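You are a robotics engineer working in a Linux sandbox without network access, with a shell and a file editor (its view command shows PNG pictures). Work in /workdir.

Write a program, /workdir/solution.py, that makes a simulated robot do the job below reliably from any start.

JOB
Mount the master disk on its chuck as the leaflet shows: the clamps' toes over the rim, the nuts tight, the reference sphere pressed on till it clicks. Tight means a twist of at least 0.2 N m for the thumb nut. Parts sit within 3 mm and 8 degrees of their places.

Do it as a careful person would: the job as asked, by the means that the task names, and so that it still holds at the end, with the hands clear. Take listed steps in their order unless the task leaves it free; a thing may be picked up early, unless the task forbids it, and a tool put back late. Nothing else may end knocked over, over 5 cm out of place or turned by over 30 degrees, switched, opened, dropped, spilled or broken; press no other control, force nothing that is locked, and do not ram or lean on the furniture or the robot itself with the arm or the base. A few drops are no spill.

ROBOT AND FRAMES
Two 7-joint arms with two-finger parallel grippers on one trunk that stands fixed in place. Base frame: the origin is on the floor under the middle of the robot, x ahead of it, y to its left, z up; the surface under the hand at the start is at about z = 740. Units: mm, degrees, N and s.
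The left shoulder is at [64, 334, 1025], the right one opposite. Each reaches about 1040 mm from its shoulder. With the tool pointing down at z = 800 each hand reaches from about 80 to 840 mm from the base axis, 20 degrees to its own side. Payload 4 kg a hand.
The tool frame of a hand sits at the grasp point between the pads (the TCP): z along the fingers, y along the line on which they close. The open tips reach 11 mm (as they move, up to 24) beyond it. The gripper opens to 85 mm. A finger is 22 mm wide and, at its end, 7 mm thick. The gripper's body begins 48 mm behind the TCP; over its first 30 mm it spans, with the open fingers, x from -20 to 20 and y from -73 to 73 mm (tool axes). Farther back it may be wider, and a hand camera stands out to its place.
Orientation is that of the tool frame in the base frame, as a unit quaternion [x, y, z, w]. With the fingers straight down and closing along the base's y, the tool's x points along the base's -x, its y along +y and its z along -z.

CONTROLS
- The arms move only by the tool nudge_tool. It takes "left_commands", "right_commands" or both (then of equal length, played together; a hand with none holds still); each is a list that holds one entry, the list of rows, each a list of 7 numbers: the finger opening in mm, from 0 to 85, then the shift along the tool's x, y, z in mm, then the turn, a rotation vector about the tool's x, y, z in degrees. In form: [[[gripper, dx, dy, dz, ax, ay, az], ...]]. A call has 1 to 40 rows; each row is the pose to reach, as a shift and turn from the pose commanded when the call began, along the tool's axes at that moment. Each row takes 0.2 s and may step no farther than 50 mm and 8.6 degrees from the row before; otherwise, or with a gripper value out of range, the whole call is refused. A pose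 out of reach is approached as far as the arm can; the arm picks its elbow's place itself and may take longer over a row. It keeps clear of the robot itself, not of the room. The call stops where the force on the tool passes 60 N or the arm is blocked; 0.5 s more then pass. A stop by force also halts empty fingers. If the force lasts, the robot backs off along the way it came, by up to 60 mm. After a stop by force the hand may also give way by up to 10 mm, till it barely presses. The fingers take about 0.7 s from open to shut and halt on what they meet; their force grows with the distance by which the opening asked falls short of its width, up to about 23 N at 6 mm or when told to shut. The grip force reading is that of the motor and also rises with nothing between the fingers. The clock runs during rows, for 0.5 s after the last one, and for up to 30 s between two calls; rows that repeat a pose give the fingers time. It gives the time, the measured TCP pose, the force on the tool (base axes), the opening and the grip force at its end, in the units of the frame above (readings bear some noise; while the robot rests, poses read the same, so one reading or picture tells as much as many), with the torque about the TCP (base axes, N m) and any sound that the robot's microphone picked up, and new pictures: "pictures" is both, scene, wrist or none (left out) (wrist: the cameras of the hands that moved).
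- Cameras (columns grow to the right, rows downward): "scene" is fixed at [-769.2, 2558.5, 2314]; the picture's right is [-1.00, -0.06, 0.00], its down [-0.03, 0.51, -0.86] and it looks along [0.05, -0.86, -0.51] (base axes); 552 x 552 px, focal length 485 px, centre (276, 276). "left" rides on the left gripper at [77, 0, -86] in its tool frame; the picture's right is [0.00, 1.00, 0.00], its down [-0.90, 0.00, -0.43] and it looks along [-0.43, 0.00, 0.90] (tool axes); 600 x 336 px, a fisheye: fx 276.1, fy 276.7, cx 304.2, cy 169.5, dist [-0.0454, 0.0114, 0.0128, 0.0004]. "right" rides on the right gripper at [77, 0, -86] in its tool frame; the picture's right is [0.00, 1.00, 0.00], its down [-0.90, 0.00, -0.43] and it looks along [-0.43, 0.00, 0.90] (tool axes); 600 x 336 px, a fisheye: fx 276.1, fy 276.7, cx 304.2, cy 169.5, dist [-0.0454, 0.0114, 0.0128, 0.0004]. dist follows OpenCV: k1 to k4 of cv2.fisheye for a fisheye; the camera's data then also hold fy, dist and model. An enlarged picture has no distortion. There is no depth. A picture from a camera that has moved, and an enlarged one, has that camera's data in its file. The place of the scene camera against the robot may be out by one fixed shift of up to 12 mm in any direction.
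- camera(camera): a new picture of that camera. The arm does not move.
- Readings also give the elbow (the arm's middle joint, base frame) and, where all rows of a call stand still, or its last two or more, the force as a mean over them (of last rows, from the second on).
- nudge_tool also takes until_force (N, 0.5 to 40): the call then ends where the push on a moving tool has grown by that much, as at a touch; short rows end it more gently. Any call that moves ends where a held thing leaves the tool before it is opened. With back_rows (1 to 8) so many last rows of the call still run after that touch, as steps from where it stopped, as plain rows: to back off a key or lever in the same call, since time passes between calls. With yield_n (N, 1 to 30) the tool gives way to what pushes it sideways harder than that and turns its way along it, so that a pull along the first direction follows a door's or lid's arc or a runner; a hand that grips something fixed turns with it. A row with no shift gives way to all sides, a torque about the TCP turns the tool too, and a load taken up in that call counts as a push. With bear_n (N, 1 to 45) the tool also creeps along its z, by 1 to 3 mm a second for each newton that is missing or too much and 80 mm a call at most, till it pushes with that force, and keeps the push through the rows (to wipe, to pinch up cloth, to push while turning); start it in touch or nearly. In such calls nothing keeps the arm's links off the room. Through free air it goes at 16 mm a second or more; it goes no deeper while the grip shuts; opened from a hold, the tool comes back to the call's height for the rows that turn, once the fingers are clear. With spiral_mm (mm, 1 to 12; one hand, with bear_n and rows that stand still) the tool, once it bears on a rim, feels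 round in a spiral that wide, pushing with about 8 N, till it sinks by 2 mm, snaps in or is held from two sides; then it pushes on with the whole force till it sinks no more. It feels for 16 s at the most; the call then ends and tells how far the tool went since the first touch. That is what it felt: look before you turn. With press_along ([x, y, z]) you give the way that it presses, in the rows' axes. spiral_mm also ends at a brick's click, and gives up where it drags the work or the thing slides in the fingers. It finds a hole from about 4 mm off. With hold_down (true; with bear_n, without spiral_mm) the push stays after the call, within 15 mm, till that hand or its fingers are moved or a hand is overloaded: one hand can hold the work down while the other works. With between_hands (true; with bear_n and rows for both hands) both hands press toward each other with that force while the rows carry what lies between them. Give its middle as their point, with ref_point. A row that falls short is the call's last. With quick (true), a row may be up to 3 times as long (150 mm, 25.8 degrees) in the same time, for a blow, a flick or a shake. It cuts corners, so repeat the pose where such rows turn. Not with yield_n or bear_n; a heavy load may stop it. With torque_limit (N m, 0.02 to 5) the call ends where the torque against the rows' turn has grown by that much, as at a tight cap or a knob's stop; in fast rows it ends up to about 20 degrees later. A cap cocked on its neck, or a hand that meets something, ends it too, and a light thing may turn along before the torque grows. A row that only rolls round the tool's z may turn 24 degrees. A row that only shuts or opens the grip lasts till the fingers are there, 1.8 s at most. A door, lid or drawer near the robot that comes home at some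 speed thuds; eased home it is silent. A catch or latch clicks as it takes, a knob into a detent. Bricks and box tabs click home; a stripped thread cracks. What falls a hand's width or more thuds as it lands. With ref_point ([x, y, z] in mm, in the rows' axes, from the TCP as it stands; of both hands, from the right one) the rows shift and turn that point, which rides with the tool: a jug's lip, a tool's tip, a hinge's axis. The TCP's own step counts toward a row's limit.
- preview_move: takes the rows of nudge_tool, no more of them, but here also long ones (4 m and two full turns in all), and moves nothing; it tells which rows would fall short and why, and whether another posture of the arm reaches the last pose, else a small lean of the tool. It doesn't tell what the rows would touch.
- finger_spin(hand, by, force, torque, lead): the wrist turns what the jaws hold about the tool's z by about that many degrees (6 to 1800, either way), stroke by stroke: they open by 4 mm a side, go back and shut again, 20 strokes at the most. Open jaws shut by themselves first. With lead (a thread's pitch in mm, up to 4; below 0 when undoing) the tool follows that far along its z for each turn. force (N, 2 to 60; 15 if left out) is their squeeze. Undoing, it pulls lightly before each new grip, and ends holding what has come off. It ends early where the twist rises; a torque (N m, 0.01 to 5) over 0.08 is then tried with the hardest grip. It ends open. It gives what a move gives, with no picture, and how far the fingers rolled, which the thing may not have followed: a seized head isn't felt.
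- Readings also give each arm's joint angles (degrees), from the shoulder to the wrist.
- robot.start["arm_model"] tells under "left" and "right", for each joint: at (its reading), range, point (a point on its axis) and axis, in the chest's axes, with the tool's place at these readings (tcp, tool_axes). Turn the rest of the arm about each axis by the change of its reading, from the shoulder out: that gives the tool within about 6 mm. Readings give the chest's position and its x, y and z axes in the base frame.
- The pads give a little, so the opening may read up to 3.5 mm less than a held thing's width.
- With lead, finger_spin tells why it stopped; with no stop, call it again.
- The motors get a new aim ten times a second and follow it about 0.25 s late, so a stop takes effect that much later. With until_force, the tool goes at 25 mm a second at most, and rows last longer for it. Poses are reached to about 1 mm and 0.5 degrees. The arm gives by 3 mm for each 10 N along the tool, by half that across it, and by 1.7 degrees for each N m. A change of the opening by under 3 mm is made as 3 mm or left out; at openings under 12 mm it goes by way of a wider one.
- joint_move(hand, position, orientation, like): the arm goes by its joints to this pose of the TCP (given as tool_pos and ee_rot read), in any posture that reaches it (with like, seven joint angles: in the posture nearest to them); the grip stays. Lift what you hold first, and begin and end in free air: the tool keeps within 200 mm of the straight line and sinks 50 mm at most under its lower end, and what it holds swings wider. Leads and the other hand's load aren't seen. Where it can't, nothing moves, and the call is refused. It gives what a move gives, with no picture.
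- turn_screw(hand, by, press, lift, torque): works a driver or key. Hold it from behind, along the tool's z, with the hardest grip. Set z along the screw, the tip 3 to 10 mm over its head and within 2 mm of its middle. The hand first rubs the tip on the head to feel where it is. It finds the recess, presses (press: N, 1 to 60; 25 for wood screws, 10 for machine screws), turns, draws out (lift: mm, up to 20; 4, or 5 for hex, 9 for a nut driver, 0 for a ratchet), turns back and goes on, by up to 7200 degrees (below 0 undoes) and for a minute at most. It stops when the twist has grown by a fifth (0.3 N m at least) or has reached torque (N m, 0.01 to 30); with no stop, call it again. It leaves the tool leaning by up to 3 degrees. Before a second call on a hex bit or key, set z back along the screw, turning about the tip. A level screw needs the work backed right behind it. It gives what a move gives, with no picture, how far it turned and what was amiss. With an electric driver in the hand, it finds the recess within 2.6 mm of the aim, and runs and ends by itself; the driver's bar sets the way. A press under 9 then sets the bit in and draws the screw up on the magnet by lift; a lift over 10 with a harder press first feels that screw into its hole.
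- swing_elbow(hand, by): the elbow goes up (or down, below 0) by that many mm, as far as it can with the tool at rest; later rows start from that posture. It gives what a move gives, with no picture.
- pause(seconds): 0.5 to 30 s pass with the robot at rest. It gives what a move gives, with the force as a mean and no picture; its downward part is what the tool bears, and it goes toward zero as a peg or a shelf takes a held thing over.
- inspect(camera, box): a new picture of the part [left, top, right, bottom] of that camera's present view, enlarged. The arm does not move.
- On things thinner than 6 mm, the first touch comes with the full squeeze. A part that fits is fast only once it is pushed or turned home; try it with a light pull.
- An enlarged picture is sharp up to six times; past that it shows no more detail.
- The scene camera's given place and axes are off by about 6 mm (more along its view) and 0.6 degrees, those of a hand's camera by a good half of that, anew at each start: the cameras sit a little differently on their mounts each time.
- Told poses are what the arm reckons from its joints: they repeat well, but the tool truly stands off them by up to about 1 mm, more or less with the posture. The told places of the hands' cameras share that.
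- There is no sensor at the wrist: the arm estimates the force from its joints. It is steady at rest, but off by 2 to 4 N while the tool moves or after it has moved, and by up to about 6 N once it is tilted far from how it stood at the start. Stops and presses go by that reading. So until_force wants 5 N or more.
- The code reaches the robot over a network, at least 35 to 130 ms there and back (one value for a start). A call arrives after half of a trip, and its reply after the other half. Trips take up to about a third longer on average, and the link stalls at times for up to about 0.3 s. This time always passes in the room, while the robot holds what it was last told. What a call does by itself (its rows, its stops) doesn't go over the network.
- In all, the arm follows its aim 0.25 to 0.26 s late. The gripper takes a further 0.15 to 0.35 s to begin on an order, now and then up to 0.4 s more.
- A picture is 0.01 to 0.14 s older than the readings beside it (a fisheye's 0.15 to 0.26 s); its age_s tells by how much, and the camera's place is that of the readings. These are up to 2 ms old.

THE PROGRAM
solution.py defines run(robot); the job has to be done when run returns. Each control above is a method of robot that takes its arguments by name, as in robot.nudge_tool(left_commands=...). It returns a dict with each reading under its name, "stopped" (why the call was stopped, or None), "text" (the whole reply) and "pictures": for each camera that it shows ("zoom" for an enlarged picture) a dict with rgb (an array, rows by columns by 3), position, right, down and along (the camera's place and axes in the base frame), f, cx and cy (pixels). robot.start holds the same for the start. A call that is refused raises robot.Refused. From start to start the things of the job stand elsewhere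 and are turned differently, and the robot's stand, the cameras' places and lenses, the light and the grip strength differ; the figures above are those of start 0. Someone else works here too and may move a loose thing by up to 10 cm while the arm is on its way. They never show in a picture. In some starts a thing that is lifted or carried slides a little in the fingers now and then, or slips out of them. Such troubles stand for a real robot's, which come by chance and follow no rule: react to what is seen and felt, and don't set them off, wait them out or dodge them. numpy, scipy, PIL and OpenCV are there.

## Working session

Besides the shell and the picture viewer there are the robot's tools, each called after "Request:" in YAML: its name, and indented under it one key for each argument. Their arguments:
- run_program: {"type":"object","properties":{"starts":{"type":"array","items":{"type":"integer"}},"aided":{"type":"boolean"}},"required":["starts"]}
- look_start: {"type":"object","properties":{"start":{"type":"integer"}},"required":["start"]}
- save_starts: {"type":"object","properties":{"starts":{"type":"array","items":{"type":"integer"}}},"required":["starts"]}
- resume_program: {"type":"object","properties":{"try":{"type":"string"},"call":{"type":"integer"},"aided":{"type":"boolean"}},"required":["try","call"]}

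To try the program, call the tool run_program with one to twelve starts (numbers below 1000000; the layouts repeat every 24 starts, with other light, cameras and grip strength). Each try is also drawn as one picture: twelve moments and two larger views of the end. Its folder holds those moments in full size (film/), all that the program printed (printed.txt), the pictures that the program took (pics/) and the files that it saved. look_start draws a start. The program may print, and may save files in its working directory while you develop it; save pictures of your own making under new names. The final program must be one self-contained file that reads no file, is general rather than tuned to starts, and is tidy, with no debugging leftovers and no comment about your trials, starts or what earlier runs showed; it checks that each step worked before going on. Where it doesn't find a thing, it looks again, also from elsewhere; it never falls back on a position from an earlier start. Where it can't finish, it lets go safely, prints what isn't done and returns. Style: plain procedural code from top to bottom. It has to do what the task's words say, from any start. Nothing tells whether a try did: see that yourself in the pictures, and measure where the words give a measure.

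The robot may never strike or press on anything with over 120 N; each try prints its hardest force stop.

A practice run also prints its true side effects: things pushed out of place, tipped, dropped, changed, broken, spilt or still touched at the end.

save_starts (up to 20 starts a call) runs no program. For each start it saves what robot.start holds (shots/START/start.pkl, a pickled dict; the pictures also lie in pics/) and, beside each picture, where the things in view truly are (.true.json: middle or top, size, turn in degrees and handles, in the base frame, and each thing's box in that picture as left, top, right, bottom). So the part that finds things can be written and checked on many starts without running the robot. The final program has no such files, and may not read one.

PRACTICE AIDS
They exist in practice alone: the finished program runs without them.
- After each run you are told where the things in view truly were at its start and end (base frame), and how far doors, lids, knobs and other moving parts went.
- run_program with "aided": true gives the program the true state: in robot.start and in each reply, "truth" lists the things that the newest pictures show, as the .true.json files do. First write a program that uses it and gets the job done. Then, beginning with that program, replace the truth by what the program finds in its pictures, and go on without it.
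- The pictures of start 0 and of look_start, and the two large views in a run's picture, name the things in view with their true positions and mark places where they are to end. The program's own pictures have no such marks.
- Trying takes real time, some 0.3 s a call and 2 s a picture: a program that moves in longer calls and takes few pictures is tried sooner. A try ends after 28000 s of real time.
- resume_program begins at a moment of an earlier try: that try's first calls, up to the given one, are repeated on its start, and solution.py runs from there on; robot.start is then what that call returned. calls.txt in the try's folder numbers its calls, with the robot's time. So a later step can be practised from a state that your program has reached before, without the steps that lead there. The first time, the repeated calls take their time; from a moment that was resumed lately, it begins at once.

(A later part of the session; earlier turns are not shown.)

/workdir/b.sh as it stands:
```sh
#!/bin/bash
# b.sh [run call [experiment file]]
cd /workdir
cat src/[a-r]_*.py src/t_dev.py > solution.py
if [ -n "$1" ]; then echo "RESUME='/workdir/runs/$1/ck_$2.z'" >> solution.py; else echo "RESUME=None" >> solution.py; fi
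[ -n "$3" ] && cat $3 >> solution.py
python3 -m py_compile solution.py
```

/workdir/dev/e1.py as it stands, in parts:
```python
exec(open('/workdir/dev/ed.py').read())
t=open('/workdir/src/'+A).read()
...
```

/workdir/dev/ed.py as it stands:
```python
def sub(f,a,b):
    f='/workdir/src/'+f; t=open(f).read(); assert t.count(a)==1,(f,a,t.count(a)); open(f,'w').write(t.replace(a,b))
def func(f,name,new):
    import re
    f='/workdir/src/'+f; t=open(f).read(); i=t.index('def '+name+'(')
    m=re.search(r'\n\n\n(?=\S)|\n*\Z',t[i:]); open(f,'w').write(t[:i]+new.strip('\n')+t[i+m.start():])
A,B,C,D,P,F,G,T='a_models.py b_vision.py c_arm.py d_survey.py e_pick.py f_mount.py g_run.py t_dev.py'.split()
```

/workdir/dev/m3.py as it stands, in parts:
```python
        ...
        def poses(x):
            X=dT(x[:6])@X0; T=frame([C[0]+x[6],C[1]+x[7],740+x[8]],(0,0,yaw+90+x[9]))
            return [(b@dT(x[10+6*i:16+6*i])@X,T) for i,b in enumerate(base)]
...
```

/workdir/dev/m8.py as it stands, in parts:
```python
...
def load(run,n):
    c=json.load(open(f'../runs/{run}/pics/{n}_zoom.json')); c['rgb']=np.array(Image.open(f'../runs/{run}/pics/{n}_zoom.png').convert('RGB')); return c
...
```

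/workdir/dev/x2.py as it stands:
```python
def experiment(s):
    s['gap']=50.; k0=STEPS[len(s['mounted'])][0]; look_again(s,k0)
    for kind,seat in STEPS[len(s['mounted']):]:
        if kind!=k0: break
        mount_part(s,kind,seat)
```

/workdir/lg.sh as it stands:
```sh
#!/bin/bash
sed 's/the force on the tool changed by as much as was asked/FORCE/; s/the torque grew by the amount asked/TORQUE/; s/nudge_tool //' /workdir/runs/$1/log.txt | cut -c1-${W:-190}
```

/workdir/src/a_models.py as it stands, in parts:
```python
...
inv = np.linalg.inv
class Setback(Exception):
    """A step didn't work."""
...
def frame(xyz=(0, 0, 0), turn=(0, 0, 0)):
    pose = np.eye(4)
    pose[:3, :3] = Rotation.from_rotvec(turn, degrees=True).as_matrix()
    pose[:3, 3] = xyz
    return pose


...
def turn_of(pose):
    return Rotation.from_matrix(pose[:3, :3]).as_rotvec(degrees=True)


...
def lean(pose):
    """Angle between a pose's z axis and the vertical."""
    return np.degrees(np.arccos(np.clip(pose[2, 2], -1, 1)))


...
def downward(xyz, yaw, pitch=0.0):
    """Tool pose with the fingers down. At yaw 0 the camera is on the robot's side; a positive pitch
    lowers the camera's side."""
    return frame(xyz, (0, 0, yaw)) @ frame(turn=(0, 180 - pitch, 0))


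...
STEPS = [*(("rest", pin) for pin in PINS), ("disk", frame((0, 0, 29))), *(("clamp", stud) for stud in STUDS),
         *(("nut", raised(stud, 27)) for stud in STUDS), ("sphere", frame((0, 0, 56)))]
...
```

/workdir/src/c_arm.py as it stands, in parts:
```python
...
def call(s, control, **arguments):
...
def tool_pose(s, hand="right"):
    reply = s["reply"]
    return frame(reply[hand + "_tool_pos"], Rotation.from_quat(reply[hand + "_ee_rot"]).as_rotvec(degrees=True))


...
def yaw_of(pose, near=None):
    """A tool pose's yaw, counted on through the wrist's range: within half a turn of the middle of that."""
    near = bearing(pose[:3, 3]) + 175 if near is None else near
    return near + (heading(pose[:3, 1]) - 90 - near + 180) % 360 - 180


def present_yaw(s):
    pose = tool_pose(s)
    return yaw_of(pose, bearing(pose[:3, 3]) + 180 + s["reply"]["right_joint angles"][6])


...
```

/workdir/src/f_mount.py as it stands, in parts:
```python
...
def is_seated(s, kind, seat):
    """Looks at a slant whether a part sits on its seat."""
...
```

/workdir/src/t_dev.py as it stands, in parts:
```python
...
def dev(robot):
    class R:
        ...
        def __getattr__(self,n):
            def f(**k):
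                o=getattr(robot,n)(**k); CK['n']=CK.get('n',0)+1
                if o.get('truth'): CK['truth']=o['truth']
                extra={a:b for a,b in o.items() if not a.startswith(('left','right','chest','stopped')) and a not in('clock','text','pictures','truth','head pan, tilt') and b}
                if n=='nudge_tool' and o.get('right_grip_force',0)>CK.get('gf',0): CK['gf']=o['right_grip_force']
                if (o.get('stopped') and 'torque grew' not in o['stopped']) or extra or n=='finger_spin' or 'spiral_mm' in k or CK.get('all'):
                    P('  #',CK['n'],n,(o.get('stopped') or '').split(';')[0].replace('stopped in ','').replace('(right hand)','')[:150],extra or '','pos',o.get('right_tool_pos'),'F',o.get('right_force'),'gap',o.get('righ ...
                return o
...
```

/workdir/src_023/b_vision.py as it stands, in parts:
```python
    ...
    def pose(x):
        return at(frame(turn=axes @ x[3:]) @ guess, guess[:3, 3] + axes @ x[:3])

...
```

```bash
cd /workdir; W=330 ./lg.sh 025_start0; python3 -c "
import pickle,glob
f=glob.glob('shots/*/start.pkl')[0]; d=pickle.load(open(f,'rb')); print([j['range'] for j in d['arm_model']['right']['joints']] if 'joints' in d['arm_model']['right'] else d['arm_model']['right'])"
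```

```text
 survey 0.0 call 200
CLAMP 6 call 201
 v 6 loose clamp [560.84, -380.49, 749.82] (90, [0.0, -1.0, 0.0]) 0.96 spot [570.0, -390.0]
 plan pitch 0 turn 45 w 26.81 then 90 score -11.02
  lower left -2.7 [0.02, 0.6]
 took clamp gap 26.8 call 213
  lower left -0.0 [0.46, -0.16]
 set down [520.0, -640.0, 740.13] call 218
 v 8 loose clamp [525.92, -623.29, 749.84] (90, [0.0, -1.0, -0.0]) 0.75 spot [520.0, -640.0]
 plan pitch 45 turn 107 w 38.61 then 0 score -0.23
  lower left -2.17 [-0.18, 0.21]
 took clamp gap 39.2 call 230
  # 233 row 14 : FORCE  pos [536.9, -635.8, 770.2] F [-0.1, -0.4, 2.3] gap 39.2
  lower left 0.45 [0.09, 0.43]
 set down [520.0, -640.0, 740.13] call 235
 v 10 loose clamp [520.02, -639.1, 740.09] (0, [0.0, 0.0, 1.0]) 0.96 spot [520.0, -640.0]
 plan pitch 10 turn 165 w 20 then None score -3.18
  lower left -3.76 [-0.33, -0.32]
 took clamp gap 20.0 call 247
 v 12 grip [5.36, 0.01, 34.46] was [4.32, 0.0, 32.2] tilt [-7.51, 0.04] 0.82 gap 20.0
 v 12 plate [-0.31, 0.05, 0.02] 0.72
 goal [779.19, -432.35, 790.01] off [-0.09, -0.05, 37.69] call 253
  # 254 row 6 : FORCE  pos [780.3, -432.5, 825.4] F [-1.9, -0.4, 2.1] gap 20.0
  # 255 row 6 : FORCE  pos [780.0, -432.4, 825.4] F [-2.7, -0.2, 1.9] gap 20.0
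  # 256 row 6 : FORCE  pos [780.6, -432.8, 825.4] F [-1.8, 0.6, 1.3] gap 20.0
  lower left 35.39 [1.41, -0.45]
 v 13 grip [5.3, -0.02, 34.47] was [5.36, 0.01, 34.46] tilt [-7.41, 0.09] 0.84 gap 20.0
 v 13 plate [-0.29, 0.02, -0.06] 0.76
 goal [779.22, -432.38, 789.93] off [-0.42, -0.62, 37.77] call 264
  # 265 row 6 : FORCE  pos [779.4, -432.9, 825.4] F [0.2, 0.6, 2.6] gap 20.0
  # 266 row 5 : FORCE  pos [779.1, -432.9, 825.4] F [-1.3, 1.2, 1.4] gap 20.0
  # 267 row 5 : FORCE  pos [779.4, -432.9, 825.4] F [-1.8, 0.1, 1.5] gap 20.0
  lower left 35.47 [0.18, -0.52]
  # 268 row 2 : it sank and bears again, or is held from two sides {'the right tool went since the first touch': [0.0, 1.0, -34.5]} pos [779.6, -431.9, 791.0] F [-1.4, 0.9, 2.0] gap 20.0
  lower left 1.07 [0.0, -0.1]
  go from [779.0, -432.0, 836.6] [-12.6, 71.2, -33.5, 27.0, 36.6, 82.5, 123.7] to [765.39, -444.11, 838.58] yaw 42.18 {'yaw': np.float64(42.17586727863255)} lean 165.0 got [766.6, -442.4, 838.0] 375.1 [-32.5, 84.9, -100.9, 51.7, 93.4, 87.8, 175.7]
  ! 276 is_seated a move didn't arrive: out of reach
 survey 0.0 call 298
 v 20 loose clamp [779.25, -431.8, 755.22] (0, [-0.0, 0.0, 1.0]) 0.9 spot [778.0, -432.0]
 plan pitch -10 turn 134 w 20 then None score -5.34
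  lower left -3.19 [-0.01, -0.36]
 took clamp gap 20.0 call 311
 v 22 grip [-5.52, 0.1, 38.32] was [-5.56, -0.0, 38.35] tilt [9.68, -0.3] 0.9 gap 20.0
 v 22 plate [0.35, -0.28, -0.05] 0.72
 goal [778.59, -431.34, 793.77] off [-0.29, -0.06, 37.93] call 316
  lower left 0.13 [0.51, -0.06]
 v 23 plate [0.08, 0.25, -0.18] 0.69
 v 23 seated clamp True [0.22, 0.01, 0.44] [0.13, 0.71, -0.0] 0.91 call 322 t 601.6
grip force 23.4
{'at': [-12.03, 22.89, 32.07, 75.02, -12.06, 85.35, -137.08], 'range': [[-175.0, 175.0], [-126.0, 126.0], [-175.0, 175.0], [2.0, 145.0], [-175.0, 175.0], [-117.0, 117.0], [-175.0, 175.0]], 'point': [[60.0, -330.0, -128.4], [58.9, -335.3, 0.0], [137.6, -358.5, 193.8], [221.8, -371.0, 386.3], [377.9, -508.0, 368.3], [455.3, -579.9, 359.8], [455.7, -579.6, 192.3]], 'axis': [[0.0, 0.0, 1.0], [0.2084, 0.978, 0.0], [-0.3804, 0.0811, -0.9213], [0.655, 0.7269, -0.2065], [-0.7291, 0.6797, 0.0802], [0.682, 0.7314, 0.0018], [-0.0019, -0.0007, 1.0]], 'slides': [False, False, False, False, False, False, False], 'tcp': [456.0, -579.5, 50.3], 'tool_axes': [[-1.0, 0.0014, -0.0019], [0.0014, 1.0, 0.0007], [0.0019, 0.0007, -1.0]]}
```

```bash
cd /workdir; grep -n -E "^ *(27[2-9]|28[0-3])\b" runs/025_start0/calls.txt | cut -c1-260
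```

```text
272:272 493.9 s nudge_tool
273:273 495.1 s pause
274:274 495.2 s inspect
275:275 496.5 s nudge_tool
276:276 497.3 s nudge_tool
277:277 498.1 s nudge_tool
278:278 499.9 s nudge_tool
279:279 501.7 s nudge_tool
280:280 503.4 s nudge_tool
281:281 510.3 s nudge_tool
282:282 511.6 s nudge_tool
283:283 513.4 s nudge_tool
```

```bash
cd /workdir; sed -n 281,292p runs/025_start0/calls.txt | tr '\n' ';'; python3 - <<'E'
exec(open('/workdir/dev/ed.py').read())
sub(T,"'gap',o.get('right_finger_gap'))","'gap',o.get('right_finger_gap'),*([o.get('right_joint angles')] if CK.get('all') else []))")
E
cat > dev/x3.py <<'E'
def experiment(s):
    CK['all']=1; s['gap']=32.; kind,seat=STEPS[6]
    P(s['reply']['right_joint angles'],tool_pose(s)[:3,3],present_yaw(s))
    f0=follow
    def fo(s,path,**k): P('path',len(path),[round(yaw_of(p)) for p in path[::4]],[round(lean(p)) for p in path[::4]]); return f0(s,path,**k)
    globals()['follow']=fo
    is_seated(s,kind,seat)
E
./b.sh 025_start0 201 dev/x3.py
```

```text
281 510.3 s nudge_tool;282 511.6 s nudge_tool;283 513.4 s nudge_tool;284 514.8 s nudge_tool;285 515.7 s nudge_tool;286 518.0 s nudge_tool;287 518.8 s nudge_tool;288 523.8 s nudge_tool;289 524.7 s nudge_tool;290 526.5 s nudge_tool;291 528.3 s nudge_tool;292 533.0 s nudge_tool;
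```

Request:
resume_program:
  try: "025_start0"
  call: 284

```text
start 0: the program crashed; ended at 529 s after 5 calls; force stops 0; side effects: none; picture: runs/026_start0/film.png
truly, at the start (base frame, mm): chuck plate middle [731.0, -366.0, 765.0], turned 96.0 degrees; disk rest middle [471.0, -362.0, 752.0], turned 180.0 degrees; disk rest middle [642.0, -191.0, 752.0], turned -172.0 degrees; disk rest middle [602.0, -222.0, 752.0], turned -175.0 degrees; master disk middle [787.0, -154.0, 762.0], turned -88.0 degrees; toe clamp middle [552.0, -428.0, 753.0], turned 175.0 degrees; toe clamp middle [572.0, -347.0, 753.0], turned 171.0 degrees; toe clamp middle [558.0, -622.0, 753.0], turned 25.0 degrees; thumb nut middle [739.0, -618.0, 747.0], turned -13.0 degrees; thumb nut middle [463.0, -540.0, 747.0], turned 152.0 degrees; thumb nut middle [742.0, -569.0, 747.0], turned 70.0 degrees; reference sphere middle [662.0, -568.0, 750.0], turned -178.0 degrees; slotted holder middle [600.0, -50.0, 757.0], turned -90.0 degrees; gold flat middle [648.0, 35.0, 768.0], turned -90.0 degrees; slotted holder middle [670.0, -50.0, 757.0], turned -90.0 degrees; blue lens middle [686.0, 35.0, 768.0], turned -90.0 degrees
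truly, at the end (base frame, mm): chuck plate middle [731.0, -366.0, 765.0], turned 96.0 degrees; disk rest middle [797.0, -359.0, 768.0], turned -178.0 degrees; disk rest middle [693.0, -313.0, 768.0], turned 75.0 degrees; disk rest middle [705.0, -426.0, 768.0], turned 167.0 degrees; master disk middle [731.0, -367.0, 787.0], turned -87.0 degrees; toe clamp middle [773.0, -425.0, 769.0], turned -54.0 degrees; toe clamp middle [659.0, -373.0, 769.0], turned -174.0 degrees; toe clamp middle [761.0, -300.0, 769.0], turned 66.0 degrees; thumb nut middle [739.0, -618.0, 747.0], turned -13.0 degrees; thumb nut middle [463.0, -540.0, 747.0], turned 152.0 degrees; thumb nut middle [742.0, -569.0, 747.0], turned 70.0 degrees; reference sphere middle [662.0, -568.0, 750.0], turned -178.0 degrees; leaflet middle [969.0, -400.0, 873.0], turned -90.0 degrees; disk pad middle [717.0, -192.0, 744.0], turned 89.0 degrees; slotted holder middle [740.0, -50.0, 757.0], turned -90.0 degrees; slotted holder middle [810.0, -50.0, 757.0], turned -90.0 degrees
  ! 206 is_seated a move didn't arrive: out of reach
Traceback (most recent call last):
  File "solution.py", line 1255, in run
    if 'experiment' in globals(): return experiment(s)
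                                         ~~~~~~~~~~^^^
  File "solution.py", line 1266, in experiment
    is_seated(s,kind,seat)
    ~~~~~~~~~^^^^^^^^^^^^^
  File "solution.py", line 1193, in f
    try: r=f0(*a,**k)
           ~~^^^^^^^^
  File "solution.py", line 1111, in is_seated
    hover(s, apply(s["plate"] @ seat, (0, 0, 15)), (15, 25))
    ~~~~~^^^^^^^^^^^^^^^^^^^^^^^^^^^^^^^^^^^^^^^^^^^^^^^^^^^
  File "solution.py", line 890, in hover
    travel(s, max(poses, key=lambda pose: min(clearance(pose, 50, points), 15) - overreach(pose)))
    ~~~~~~^^^^^^^^^^^^^^^^^^^^^^^^^^^^^^^^^^^^^^^^^^^^^^^^^^^^^^^^^^^^^^^^^^^^^^^^^^^^^^^^^^^^^^^^
  File "solution.py", line 489, in travel
    go(s, end, yaw=yaw)
    ~~^^^^^^^^^^^^^^^^^
  File "solution.py", line 1227, in go_
    try: g0(s,goal,**k)
         ~~^^^^^^^^^^^^
  File "solution.py", line 430, in go
    raise Setback(f"a move didn't arrive: {stopped or 'out of reach'}")
<run_path>.Setback: a move didn't arrive: out of reach
```

```bash
cd /workdir; W=250 ./lg.sh 026_start0
```

```text
[-13.4, 68.7, -32.8, 34.7, 37.7, 76.9, 120.0] [776.6, -429.8, 831.3] 306.02
path 1 [306] [172]
  # 202   pos [775.7, -429.7, 838.0] F [-1.1, 1.1, -0.9] gap 32.4 [-13.4, 68.2, -32.8, 34.6, 37.5, 77.5, 120.1]
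path 37 [299, 270, 242, 213, 185, 156, 128, 99, 71, 42] [172, 171, 170, 169, 169, 168, 167, 166, 166, 165]
  # 203   pos [771.5, -432.5, 837.0] F [-0.5, 0.3, 1.3] gap 32.4 [-4.7, 80.2, -23.4, 2.5, 32.6, 99.0, 77.6]
  # 204   pos [769.8, -432.8, 836.3] F [-0.4, 0.3, 0.6] gap 32.4 [-4.5, 80.8, -23.2, 1.1, 32.5, 100.0, 74.5]
path 22 [256, 284, 312, 340, 7, 35] [170, 169, 168, 167, 166, 165]
  # 205   pos [766.2, -442.8, 838.6] F [-1.1, 0.4, 1.5] gap 32.4 [-32.7, 85.2, -101.7, 52.6, 94.6, 88.1, 175.3]
  # 206   pos [766.2, -442.5, 838.8] F [-0.9, 0.5, 1.5] gap 32.4 [-32.7, 85.2, -101.6, 52.6, 94.5, 88.1, 175.3]
  go from [775.7, -429.7, 838.0] [-13.4, 68.2, -32.8, 34.6, 37.5, 77.5, 120.1] to [765.39, -444.11, 838.58] yaw 42.18 {'yaw': np.float64(42.17586727863255)} lean 165.0 got [766.2, -442.5, 838.8] 375.16 [-32.7, 85.2, -101.6, 52.6, 94.5, 88.1, 175.3]
  ! 206 is_seated a move didn't arrive: out of reach
grip force 0.2
```

```bash
cd /workdir; python3 - <<'E'
exec(open('/workdir/dev/ed.py').read())
func(C,'follow','''
def has_arrived(s, goal, distance, angle):
    off = inv(goal) @ tool_pose(s)
    return np.linalg.norm(off[:3, 3]) < distance and np.linalg.norm(turn_of(off)) < angle


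def follow(s, path, **options):
    """Moves the tool from where it is through these poses. Gives the reason of a stop, or None."""
    origin = tool_pose(s)
    for first in range(0, len(path), 20):
        if not has_arrived(s, origin, 12, 8):
            return None
        steps = [inv(origin) @ pose for pose in path[first:first + 20]]
        rows = [[s["gap"], *step[:3, 3].tolist(), *turn_of(step).tolist()] for step in steps]
        stopped = call(s, "nudge_tool", right_commands=[rows], **options)["stopped"]
        if stopped:
            return stopped
        origin = origin @ steps[-1]
    return None


def course(pose, near):
    """A tool pose as position, lean (a rotation vector) and yaw, the latter within half a turn of near."""
    axis = np.cross((0, 0, -1), pose[:3, 2])
    tilt = axis / max(np.linalg.norm(axis), 1e-9) * (180 - lean(pose))
    return np.r_[pose[:3, 3], tilt, yaw_of(frame(turn=-tilt) @ pose, near)]
''')
func(C,'move','''
def move(s, goal, step=35.0, yaw=None, **options):
    """Moves the tool in a straight line, in rows of at most step mm. Without a yaw it turns the short way."""
    start = course(tool_pose(s), present_yaw(s))
    change = course(goal, start[6] if yaw is None else yaw) - start
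    count = np.ceil(max(1, np.linalg.norm(change[:3]) / step, (np.linalg.norm(change[3:6]) + abs(change[6])) / 7.5))
    stations = [start + change * k / count for k in np.arange(1, count + 1)]
    return follow(s, [frame(x[:3], x[3:6]) @ downward((0, 0, 0), x[6]) for x in stations], **options)
''')
func(C,'go','''
def go(s, goal, **options):
    """A move through free air, which has to arrive."""
    stopped = move(s, goal, **options)
    if not stopped and not has_arrived(s, goal, 3, 2):
        stopped = move(s, goal, **options)
    if stopped or not has_arrived(s, goal, 6, 4):
        raise Setback(f"a move didn't arrive: {stopped or 'out of reach'}")
''')
E
./b.sh 023_start6 156 dev/x2.py; ./lg.sh 023_start8 | grep -A40 "^NUT" | head -70 | cut -c1-420; grep -h strokes runs/023_start*/log.txt
```

```text
NUT 7 call 225
  # 226  {'head pan, tilt': [-29.4, 49.0]} pos [613.9, -440.4, 838.8] F [-1.4, -0.8, 0.5] gap 50.4
  # 227  {'head pan, tilt': [-29.4, 49.0]} pos [508.1, -414.7, 834.5] F [0.7, -0.3, 1.1] gap 50.4
  # 228 pause  {'head pan, tilt': [-29.4, 49.0]} pos [508.3, -414.6, 834.0] F [-0.2, -1.3, 0.3] gap 50.4
 v 40 loose nut [508.46, -414.11, 740.03] ([0.0, -0.0, -0.0], 0) 0.94
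 plan pitch 0 turn 55 w 26 then None score -0.77
  # 230  {'head pan, tilt': [-29.4, 49.0]} pos [508.1, -413.8, 832.9] F [-0.2, -0.7, 0.8] gap 50.4
  # 231 pause  {'head pan, tilt': [-29.4, 49.0]} pos [508.2, -414.0, 833.0] F [-0.1, -0.7, 0.9] gap 50.4
 v 41 loose nut [508.55, -414.4, 740.02] ([0.0, -0.0, 0.0], 0) 0.96
  # 233  {'head pan, tilt': [-29.4, 49.0]} pos [508.2, -414.0, 833.0] F [-0.8, -1.0, 1.3] gap 36.4
  # 234  {'head pan, tilt': [-29.4, 49.0]} pos [508.7, -414.4, 796.9] F [-0.9, -0.2, 2.0] gap 36.4
  # 235  {'head pan, tilt': [-29.4, 49.0]} pos [508.2, -413.9, 767.6] F [-0.6, 0.8, 1.3] gap 36.4
  lower left -2.48 [-0.34, 0.5]
  # 236  {'head pan, tilt': [-29.4, 49.0]} pos [508.2, -413.8, 767.7] F [-0.3, 0.8, 1.5] gap 25.2
  # 237  {'head pan, tilt': [-29.4, 49.0]} pos [508.1, -414.1, 841.4] F [0.1, -0.6, -0.6] gap 25.2
 took nut gap 25.2 call 237
  # 238  {'head pan, tilt': [-29.4, 49.0]} pos [692.2, -368.5, 842.0] F [-1.2, -1.1, 0.1] gap 25.2
  # 239  {'head pan, tilt': [-29.4, 49.0]} pos [747.3, -354.4, 842.6] F [-0.8, -0.6, -1.0] gap 25.2
  # 240  {'head pan, tilt': [-29.4, 49.0]} pos [747.1, -353.6, 840.4] F [-1.2, -1.7, 0.1] gap 25.2
  # 241 pause  {'head pan, tilt': [-29.4, 49.0]} pos [747.1, -353.7, 840.5] F [-1.2, -1.6, 0.1] gap 25.2
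 v 42 grip [0.1, -0.09, 27.67] was [0.15, 0.0, 27.67] tilt [0.12, 0.09] 0.96 gap 25.2
 v 42 plate [-0.05, 0.02, -0.05] 0.61
  # 243  {'head pan, tilt': [-29.4, 49.0]} pos [747.9, -354.2, 819.8] F [-1.9, 0.5, 0.4] gap 25.2
  # 244  {'head pan, tilt': [-29.4, 49.0]} pos [747.9, -354.0, 820.2] F [-2.1, 0.3, 0.0] gap 25.2
  # 245  {'head pan, tilt': [-29.4, 49.0]} pos [747.4, -353.7, 821.0] F [-0.2, -0.9, -0.5] gap 25.2
 goal [747.31, -353.95, 809.61] off [0.09, 0.25, 11.39] call 245
  # 246 row 5 : FORCE {'head pan, tilt': [-29.4, 49.0]} pos [747.5, -353.7, 816.6] F [-1.4, -0.6, 1.7] gap 25.2
  lower left 0.99 [0.19, 0.25]
  # 247  {'head pan, tilt': [-29.3, 49.0]} pos [747.4, -354.0, 816.2] F [2.9, -0.8, 3.2] gap 25.2
  # 248 row 6 : FORCE {'head pan, tilt': [-29.4, 49.0]} pos [747.5, -354.0, 816.2] F [1.3, -0.5, 1.5] gap 25.2
  # 249  {'head pan, tilt': [-29.4, 49.0]} pos [746.9, -354.6, 816.6] F [-1.0, -0.4, 1.0] gap 35.5
  # 250  {'head pan, tilt': [-29.4, 49.0]} pos [747.4, -354.4, 816.5] F [0.9, -1.2, -0.2] gap 35.5
  # 251  {'head pan, tilt': [-29.4, 49.0]} pos [747.5, -353.2, 816.6] F [0.1, -1.5, 0.6] gap 25.9
  # 252 row 8 : TORQUE {'head pan, tilt': [-29.4, 49.0]} pos [747.8, -353.7, 816.4] F [0.1, 0.8, 0.8] gap 25.6
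  # 253  {'head pan, tilt': [-29.4, 49.0]} pos [747.8, -353.7, 816.4] F [-1.1, -0.4, 0.3] gap 34.8
  # 254  {'head pan, tilt': [-29.4, 49.0]} pos [747.5, -354.3, 815.6] F [-0.9, -0.1, 0.3] gap 34.8
  # 255  {'head pan, tilt': [-29.4, 49.0]} pos [747.2, -354.0, 815.6] F [-1.7, 0.2, 0.5] gap 25.2
  # 256  {'head pan, tilt': [-29.4, 49.0]} pos [747.2, -354.0, 815.5] F [-1.1, -0.1, -0.3] gap 25.2
  # 257  {'head pan, tilt': [-29.4, 49.0]} pos [747.2, -354.0, 815.8] F [-1.0, -0.1, -0.3] gap 35.5
  # 258  {'head pan, tilt': [-29.4, 49.0]} pos [747.2, -354.0, 816.4] F [0.3, -0.7, 1.4] gap 35.5
  # 259  {'head pan, tilt': [-29.4, 49.0]} pos [747.1, -353.9, 816.4] F [0.0, -0.9, 1.4] gap 25.6
--
NUT 8 call 422
  # 423  {'head pan, tilt': [-29.4, 49.0]} pos [740.0, -362.0, 837.9] F [0.1, -1.0, 0.7] gap 50.4
  # 424  {'head pan, tilt': [-29.3, 49.0]} pos [734.4, -612.4, 836.9] F [-0.7, -0.1, 1.2] gap 50.4
  # 425 pause  {'head pan, tilt': [-29.4, 49.0]} pos [734.2, -612.3, 836.5] F [-0.7, -0.9, 1.2] gap 50.4
 v 44 loose nut [769.97, -588.99, 740.02] ([0.0, -0.0, 0.0], 0) 0.0
  # 427  {'head pan, tilt': [-29.4, 49.0]} pos [734.2, -612.3, 836.6] F [-0.7, -0.8, 1.2] gap 85.2
  # 428  {'head pan, tilt': [-29.4, 49.0]} pos [391.0, -558.9, 1050.1] F [-0.3, 0.7, -0.7] gap 85.2
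  # 429 pause  {'head pan, tilt': [-29.4, 49.0]} pos [391.0, -559.3, 1050.4] F [-0.7, 0.6, -0.8] gap 85.2
  # 431  {'head pan, tilt': [-29.4, 49.0]} pos [540.5, -560.5, 1050.3] F [-0.8, -0.9, 1.9] gap 85.2
  # 432 pause  {'head pan, tilt': [-29.4, 49.0]} pos [540.0, -560.6, 1050.0] F [-0.4, 0.2, 2.2] gap 85.2
  # 434  {'head pan, tilt': [-29.3, 49.0]} pos [660.0, -560.0, 1050.4] F [-1.1, -0.9, 1.8] gap 85.2
  # 435 pause  {'head pan, tilt': [-29.4, 49.0]} pos [659.8, -559.6, 1050.9] F [-0.7, -0.4, 2.3] gap 85.2
  # 437  {'head pan, tilt': [-29.4, 49.0]} pos [660.5, -290.5, 1049.9] F [-0.4, -0.9, 0.7] gap 85.2
  # 438 pause  {'head pan, tilt': [-29.4, 49.0]} pos [660.3, -290.1, 1049.8] F [-0.4, 0.0, 1.5] gap 85.2
  # 440  {'head pan, tilt': [-29.4, 49.0]} pos [539.7, -290.2, 1050.4] F [-0.1, -0.2, 1.5] gap 85.2
  # 441 pause  {'head pan, tilt': [-29.4, 49.0]} pos [540.1, -290.2, 1050.0] F [0.0, -0.2, 1.4] gap 85.2
  # 443  {'head pan, tilt': [-29.3, 49.0]} pos [409.0, -291.1, 1050.2] F [0.4, -1.7, 1.3] gap 85.2
  # 444 pause  {'head pan, tilt': [-29.4, 49.0]} pos [409.8, -291.1, 1050.0] F [0.0, -1.5, 1.0] gap 85.2
 survey 40 call 445
  # 446  {'head pan, tilt': [-29.3, 49.0]} pos [476.6, -642.2, 825.0] F [1.1, -0.1, 1.3] gap 85.2
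  # 447 pause  {'head pan, tilt': [-29.4, 49.0]} pos [476.1, -641.2, 824.6] F [1.3, 0.2, 0.0] gap 85.2
 v 51 loose nut [475.87, -641.69, 740.02] ([0.0, -0.0, 0.0], 0) 0.97
 plan pitch 0 turn 52 w 26 then None score -0.75
  # 449  {'head pan, tilt': [-29.4, 49.0]} pos [475.6, -642.1, 825.5] F [0.1, -0.7, 1.9] gap 85.2
  # 450 pause  {'head pan, tilt': [-29.4, 49.0]} pos [475.6, -642.0, 825.4] F [0.0, -0.7, 1.9] gap 85.2
 v 52 loose nut [475.76, -641.67, 740.01] ([0.0, -0.0, 0.0], 0) 0.94
  # 452  {'head pan, tilt': [-29.4, 49.0]} pos [475.6, -642.0, 825.4] F [0.1, -0.6, 1.9] gap 36.0
  # 453  {'head pan, tilt': [-29.3, 49.0]} pos [475.6, -641.9, 796.5] F [-0.8, 0.1, 0.5] gap 36.0
 strokes 499! 518s 2178! 2180s! 2191s! 2209s 2227s 2227.35
 strokes 2178! 2196s 2339! 2358s 2417! 2419s! 2420s! 2439s 2447s! 2447.33
 strokes 127! 146s 523! 542s 1338! 1357s 1749! 1768s 1939! 1958s 2175! 2181s! 2186s! 2200s! 2218s 2217.68
 strokes 2182! 2183s! 2183s! 2202s 2221s 2220.92
 strokes 2225! 2235s! 2241s! 2260s 2278s 2277.9
 strokes 2183! 2202s 2209! 2212s! 2220s! 2239s 2250s! 2250.09
 strokes 2186! 2186s! 2187s! 2206s 2224s 2223.92
 strokes 2191! 2191s! 2193s! 2211s 2227s! 2226.93
 strokes 2177! 2189s! 2191s! 2207s! 2226s 2225.59
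 strokes 153! 172s 414! 433s 2223! 2240s! 2258s 2279! 2294s! 2313s 2591! 2597s! 2616s 2639! 2658s 2678! 2686s! 2705s 2727! 2728s! 2738s! 2757s 2776s 2775.64
```

Request:
resume_program:
  try: "023_start6"
  call: 169

```text
start 6: the program ran to its end; ended at 473 s after 104 calls; force stops 0; side effects: none; picture: runs/027_start6/film.png
truly, at the start (base frame, mm): chuck plate middle [727.0, -364.0, 765.0], turned -93.0 degrees; disk rest middle [586.0, -361.0, 752.0], turned 70.0 degrees; disk rest middle [805.0, -198.0, 752.0], turned -137.0 degrees; disk rest middle [563.0, -253.0, 752.0], turned -99.0 degrees; master disk middle [693.0, -161.0, 765.0], turned -78.0 degrees; toe clamp middle [763.0, -635.0, 753.0], turned -41.0 degrees; toe clamp middle [556.0, -413.0, 753.0], turned -28.0 degrees; toe clamp middle [603.0, -611.0, 753.0], turned 102.0 degrees; thumb nut middle [745.0, -735.0, 747.0], turned 19.0 degrees; thumb nut middle [604.0, -528.0, 747.0], turned 68.0 degrees; thumb nut middle [757.0, -517.0, 747.0], turned 168.0 degrees; reference sphere middle [661.0, -555.0, 750.0], turned -125.0 degrees; slotted holder middle [600.0, -50.0, 757.0], turned -90.0 degrees; gold flat middle [648.0, 35.0, 768.0], turned -90.0 degrees; slotted holder middle [670.0, -50.0, 757.0], turned -90.0 degrees; blue lens middle [686.0, 35.0, 768.0], turned -90.0 degrees
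truly, at the end (base frame, mm): chuck plate middle [727.0, -364.0, 765.0], turned -93.0 degrees; disk rest middle [763.0, -309.0, 768.0], turned 76.0 degrees; disk rest middle [661.0, -360.0, 768.0], turned -151.0 degrees; disk rest middle [756.0, -423.0, 768.0], turned -116.0 degrees; master disk middle [727.0, -364.0, 787.0], turned -76.0 degrees; toe clamp middle [800.0, -368.0, 769.0], turned -3.0 degrees; toe clamp middle [687.0, -425.0, 769.0], turned -123.0 degrees; toe clamp middle [695.0, -299.0, 769.0], turned 116.0 degrees; thumb nut middle [745.0, -735.0, 747.0], turned 19.0 degrees; thumb nut middle [604.0, -528.0, 747.0], turned 68.0 degrees; thumb nut middle [757.0, -517.0, 747.0], turned 168.0 degrees; reference sphere middle [661.0, -555.0, 750.0], turned -125.0 degrees; leaflet middle [952.0, -430.0, 873.0], turned -90.0 degrees; disk pad middle [705.0, -193.0, 744.0], turned 94.0 degrees; slotted holder middle [810.0, -50.0, 757.0], turned -90.0 degrees; slotted holder middle [740.0, -50.0, 757.0], turned -90.0 degrees
```

```bash
cd /workdir; W=150 ./lg.sh 027_start6; ./b.sh 023_start1 83 dev/x2.py
```

```text
 survey 0.0 call 175
CLAMP 5 call 176
 v 6 loose clamp [618.65, -460.56, 750.82] (90, [-1.0, -0.0, -0.0]) 0.88 spot [618.0, -472.0]
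 plan pitch 0 turn 191 w 26.84 then 90 score -11.57
  lower left -3.23 [-0.46, -0.1]
 took clamp gap 26.8 call 188
  lower left -0.23 [-0.34, -0.08]
 set down [480.0, -560.0, 739.98] call 193
 v 8 loose clamp [491.59, -546.64, 750.83] (90, [-1.0, -0.0, -0.0]) 0.84 spot [480.0, -560.0]
 plan pitch 45 turn 76 w 20 then 0 score -0.1
  lower left -2.22 [-0.29, -0.24]
 took clamp gap 20.0 call 205
  lower left -0.09 [0.86, -0.45]
 set down [480.0, -560.0, 739.98] call 210
 v 10 loose clamp [480.68, -560.52, 739.99] (0, [0.0, -0.0, 1.0]) 0.94 spot [480.0, -560.0]
 plan pitch 0 turn 75 w 20 then None score -0.16
  lower left -2.86 [0.88, -0.0]
 took clamp gap 20.0 call 222
 v 12 grip [0.57, -0.05, 32.23] was [0.59, 0.0, 32.2] tilt [-0.01, -0.01] 0.85 gap 20.0
 v 12 plate [-0.12, 0.14, 0.05] 0.79
 goal [682.58, -431.48, 787.24] off [-0.08, 0.38, 36.96] call 227
  # 228 row 10 : FORCE  pos [682.7, -431.5, 811.2] F [0.3, 2.2, 0.6] gap 20.0
  # 229 row 6 : FORCE  pos [682.9, -431.6, 810.4] F [0.6, 0.5, -1.5] gap 20.0
  lower left 1.16 [-0.28, -0.02]
 v 13 plate [0.03, 0.19, -0.28] 0.76
 v 13 seated clamp True [-0.03, -0.27, 0.49] [0.55, 0.1, 0.06] 0.92 call 236 t 428.3
CLAMP 6 call 236
 v 14 loose clamp [768.54, -640.45, 739.85] (0, [-0.0, -0.0, 1.0]) 0.86 spot [766.0, -638.0]
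 plan pitch -18 turn 163 w 20 then None score -5.63
  lower left -3.14 [-0.08, -0.42]
 took clamp gap 20.0 call 249
 v 16 grip [-8.02, -0.03, 31.75] was [-8.0, 0.0, 31.74] tilt [17.46, 0.07] 0.92 gap 20.0
 v 16 plate [0.34, -0.23, 0.02] 0.84
 goal [806.28, -369.46, 787.67] off [0.02, 0.06, 37.73] call 254
  lower left 0.73 [0.12, 0.46]
 v 17 plate [-0.4, 0.17, -0.07] 0.77
 v 17 seated clamp True [-0.01, 0.08, 0.6] [-0.01, 0.23, -0.0] 0.85 call 260 t 472.5
grip force 39.4
```

Request:
resume_program:
  try: "023_start1"
  call: 96

```text
start 1: the program ran to its end; ended at 212 s after 43 calls; force stops 0; side effects: none; picture: runs/028_start1/film.png
truly, at the start (base frame, mm): chuck plate middle [598.0, -443.0, 765.0], turned -87.0 degrees; disk rest middle [485.0, -199.0, 752.0], turned -75.0 degrees; disk rest middle [417.0, -294.0, 752.0], turned 115.0 degrees; disk rest middle [405.0, -217.0, 752.0], turned -95.0 degrees; master disk middle [584.0, -227.0, 765.0], turned 85.0 degrees; toe clamp middle [455.0, -629.0, 753.0], turned -32.0 degrees; toe clamp middle [390.0, -389.0, 753.0], turned -106.0 degrees; toe clamp middle [600.0, -587.0, 753.0], turned -127.0 degrees; thumb nut middle [356.0, -559.0, 747.0], turned 107.0 degrees; thumb nut middle [660.0, -668.0, 747.0], turned -15.0 degrees; thumb nut middle [737.0, -653.0, 747.0], turned 74.0 degrees; reference sphere middle [433.0, -463.0, 750.0], turned -63.0 degrees; gold flat middle [548.0, -15.0, 768.0], turned -90.0 degrees; slotted holder middle [500.0, -100.0, 757.0], turned -90.0 degrees; blue lens middle [586.0, -15.0, 768.0], turned -90.0 degrees; slotted holder middle [570.0, -100.0, 757.0], turned -90.0 degrees
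truly, at the end (base frame, mm): chuck plate middle [598.0, -443.0, 765.0], turned -87.0 degrees; disk rest middle [532.0, -447.0, 768.0], turned -100.0 degrees; disk rest middle [634.0, -498.0, 768.0], turned 109.0 degrees; disk rest middle [627.0, -385.0, 768.0], turned -125.0 degrees; master disk middle [584.0, -227.0, 765.0], turned 85.0 degrees; toe clamp middle [455.0, -629.0, 753.0], turned -32.0 degrees; toe clamp middle [390.0, -389.0, 753.0], turned -106.0 degrees; toe clamp middle [600.0, -587.0, 753.0], turned -127.0 degrees; thumb nut middle [356.0, -559.0, 747.0], turned 107.0 degrees; thumb nut middle [660.0, -668.0, 747.0], turned -15.0 degrees; thumb nut middle [737.0, -653.0, 747.0], turned 74.0 degrees; reference sphere middle [433.0, -463.0, 750.0], turned -63.0 degrees; leaflet middle [869.0, -450.0, 873.0], turned -90.0 degrees; breadboard middle [605.0, 185.0, 752.0], turned -90.0 degrees; slotted holder middle [640.0, -100.0, 757.0], turned -90.0 degrees; slotted holder middle [570.0, -100.0, 757.0], turned -90.0 degrees
```

```bash
cd /workdir; W=150 ./lg.sh 028_start1
```

```text
 survey 0.0 call 102
REST 2 call 103
 v 6 loose rest [551.23, -433.23, 755.24] (0, [0.0, 0.0, 1.0]) 0.93 spot [550.0, -434.0]
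 plan pitch 0 turn 57 w 22 then None score -5.37
  lower left -3.42 [0.14, -0.52]
 took rest gap 21.6 call 115
 v 8 grip [-0.27, 0.03, 26.0] was [-0.2, 0.0, 25.99] tilt [0.03, -0.22] 0.8 gap 21.6
 v 8 plate [-0.22, 0.04, -0.41] 0.86
 goal [633.52, -498.86, 780.91] off [-0.12, 0.36, 11.69] call 120
  lower left -0.11 [0.28, 0.26]
 v 9 plate [0.08, 0.39, -0.24] 0.86
 v 9 seated rest True [0.12, 0.03, 0.15] [0.11, 0.11, -0.0] 0.96 call 126 t 211.9
grip force 42.1
```

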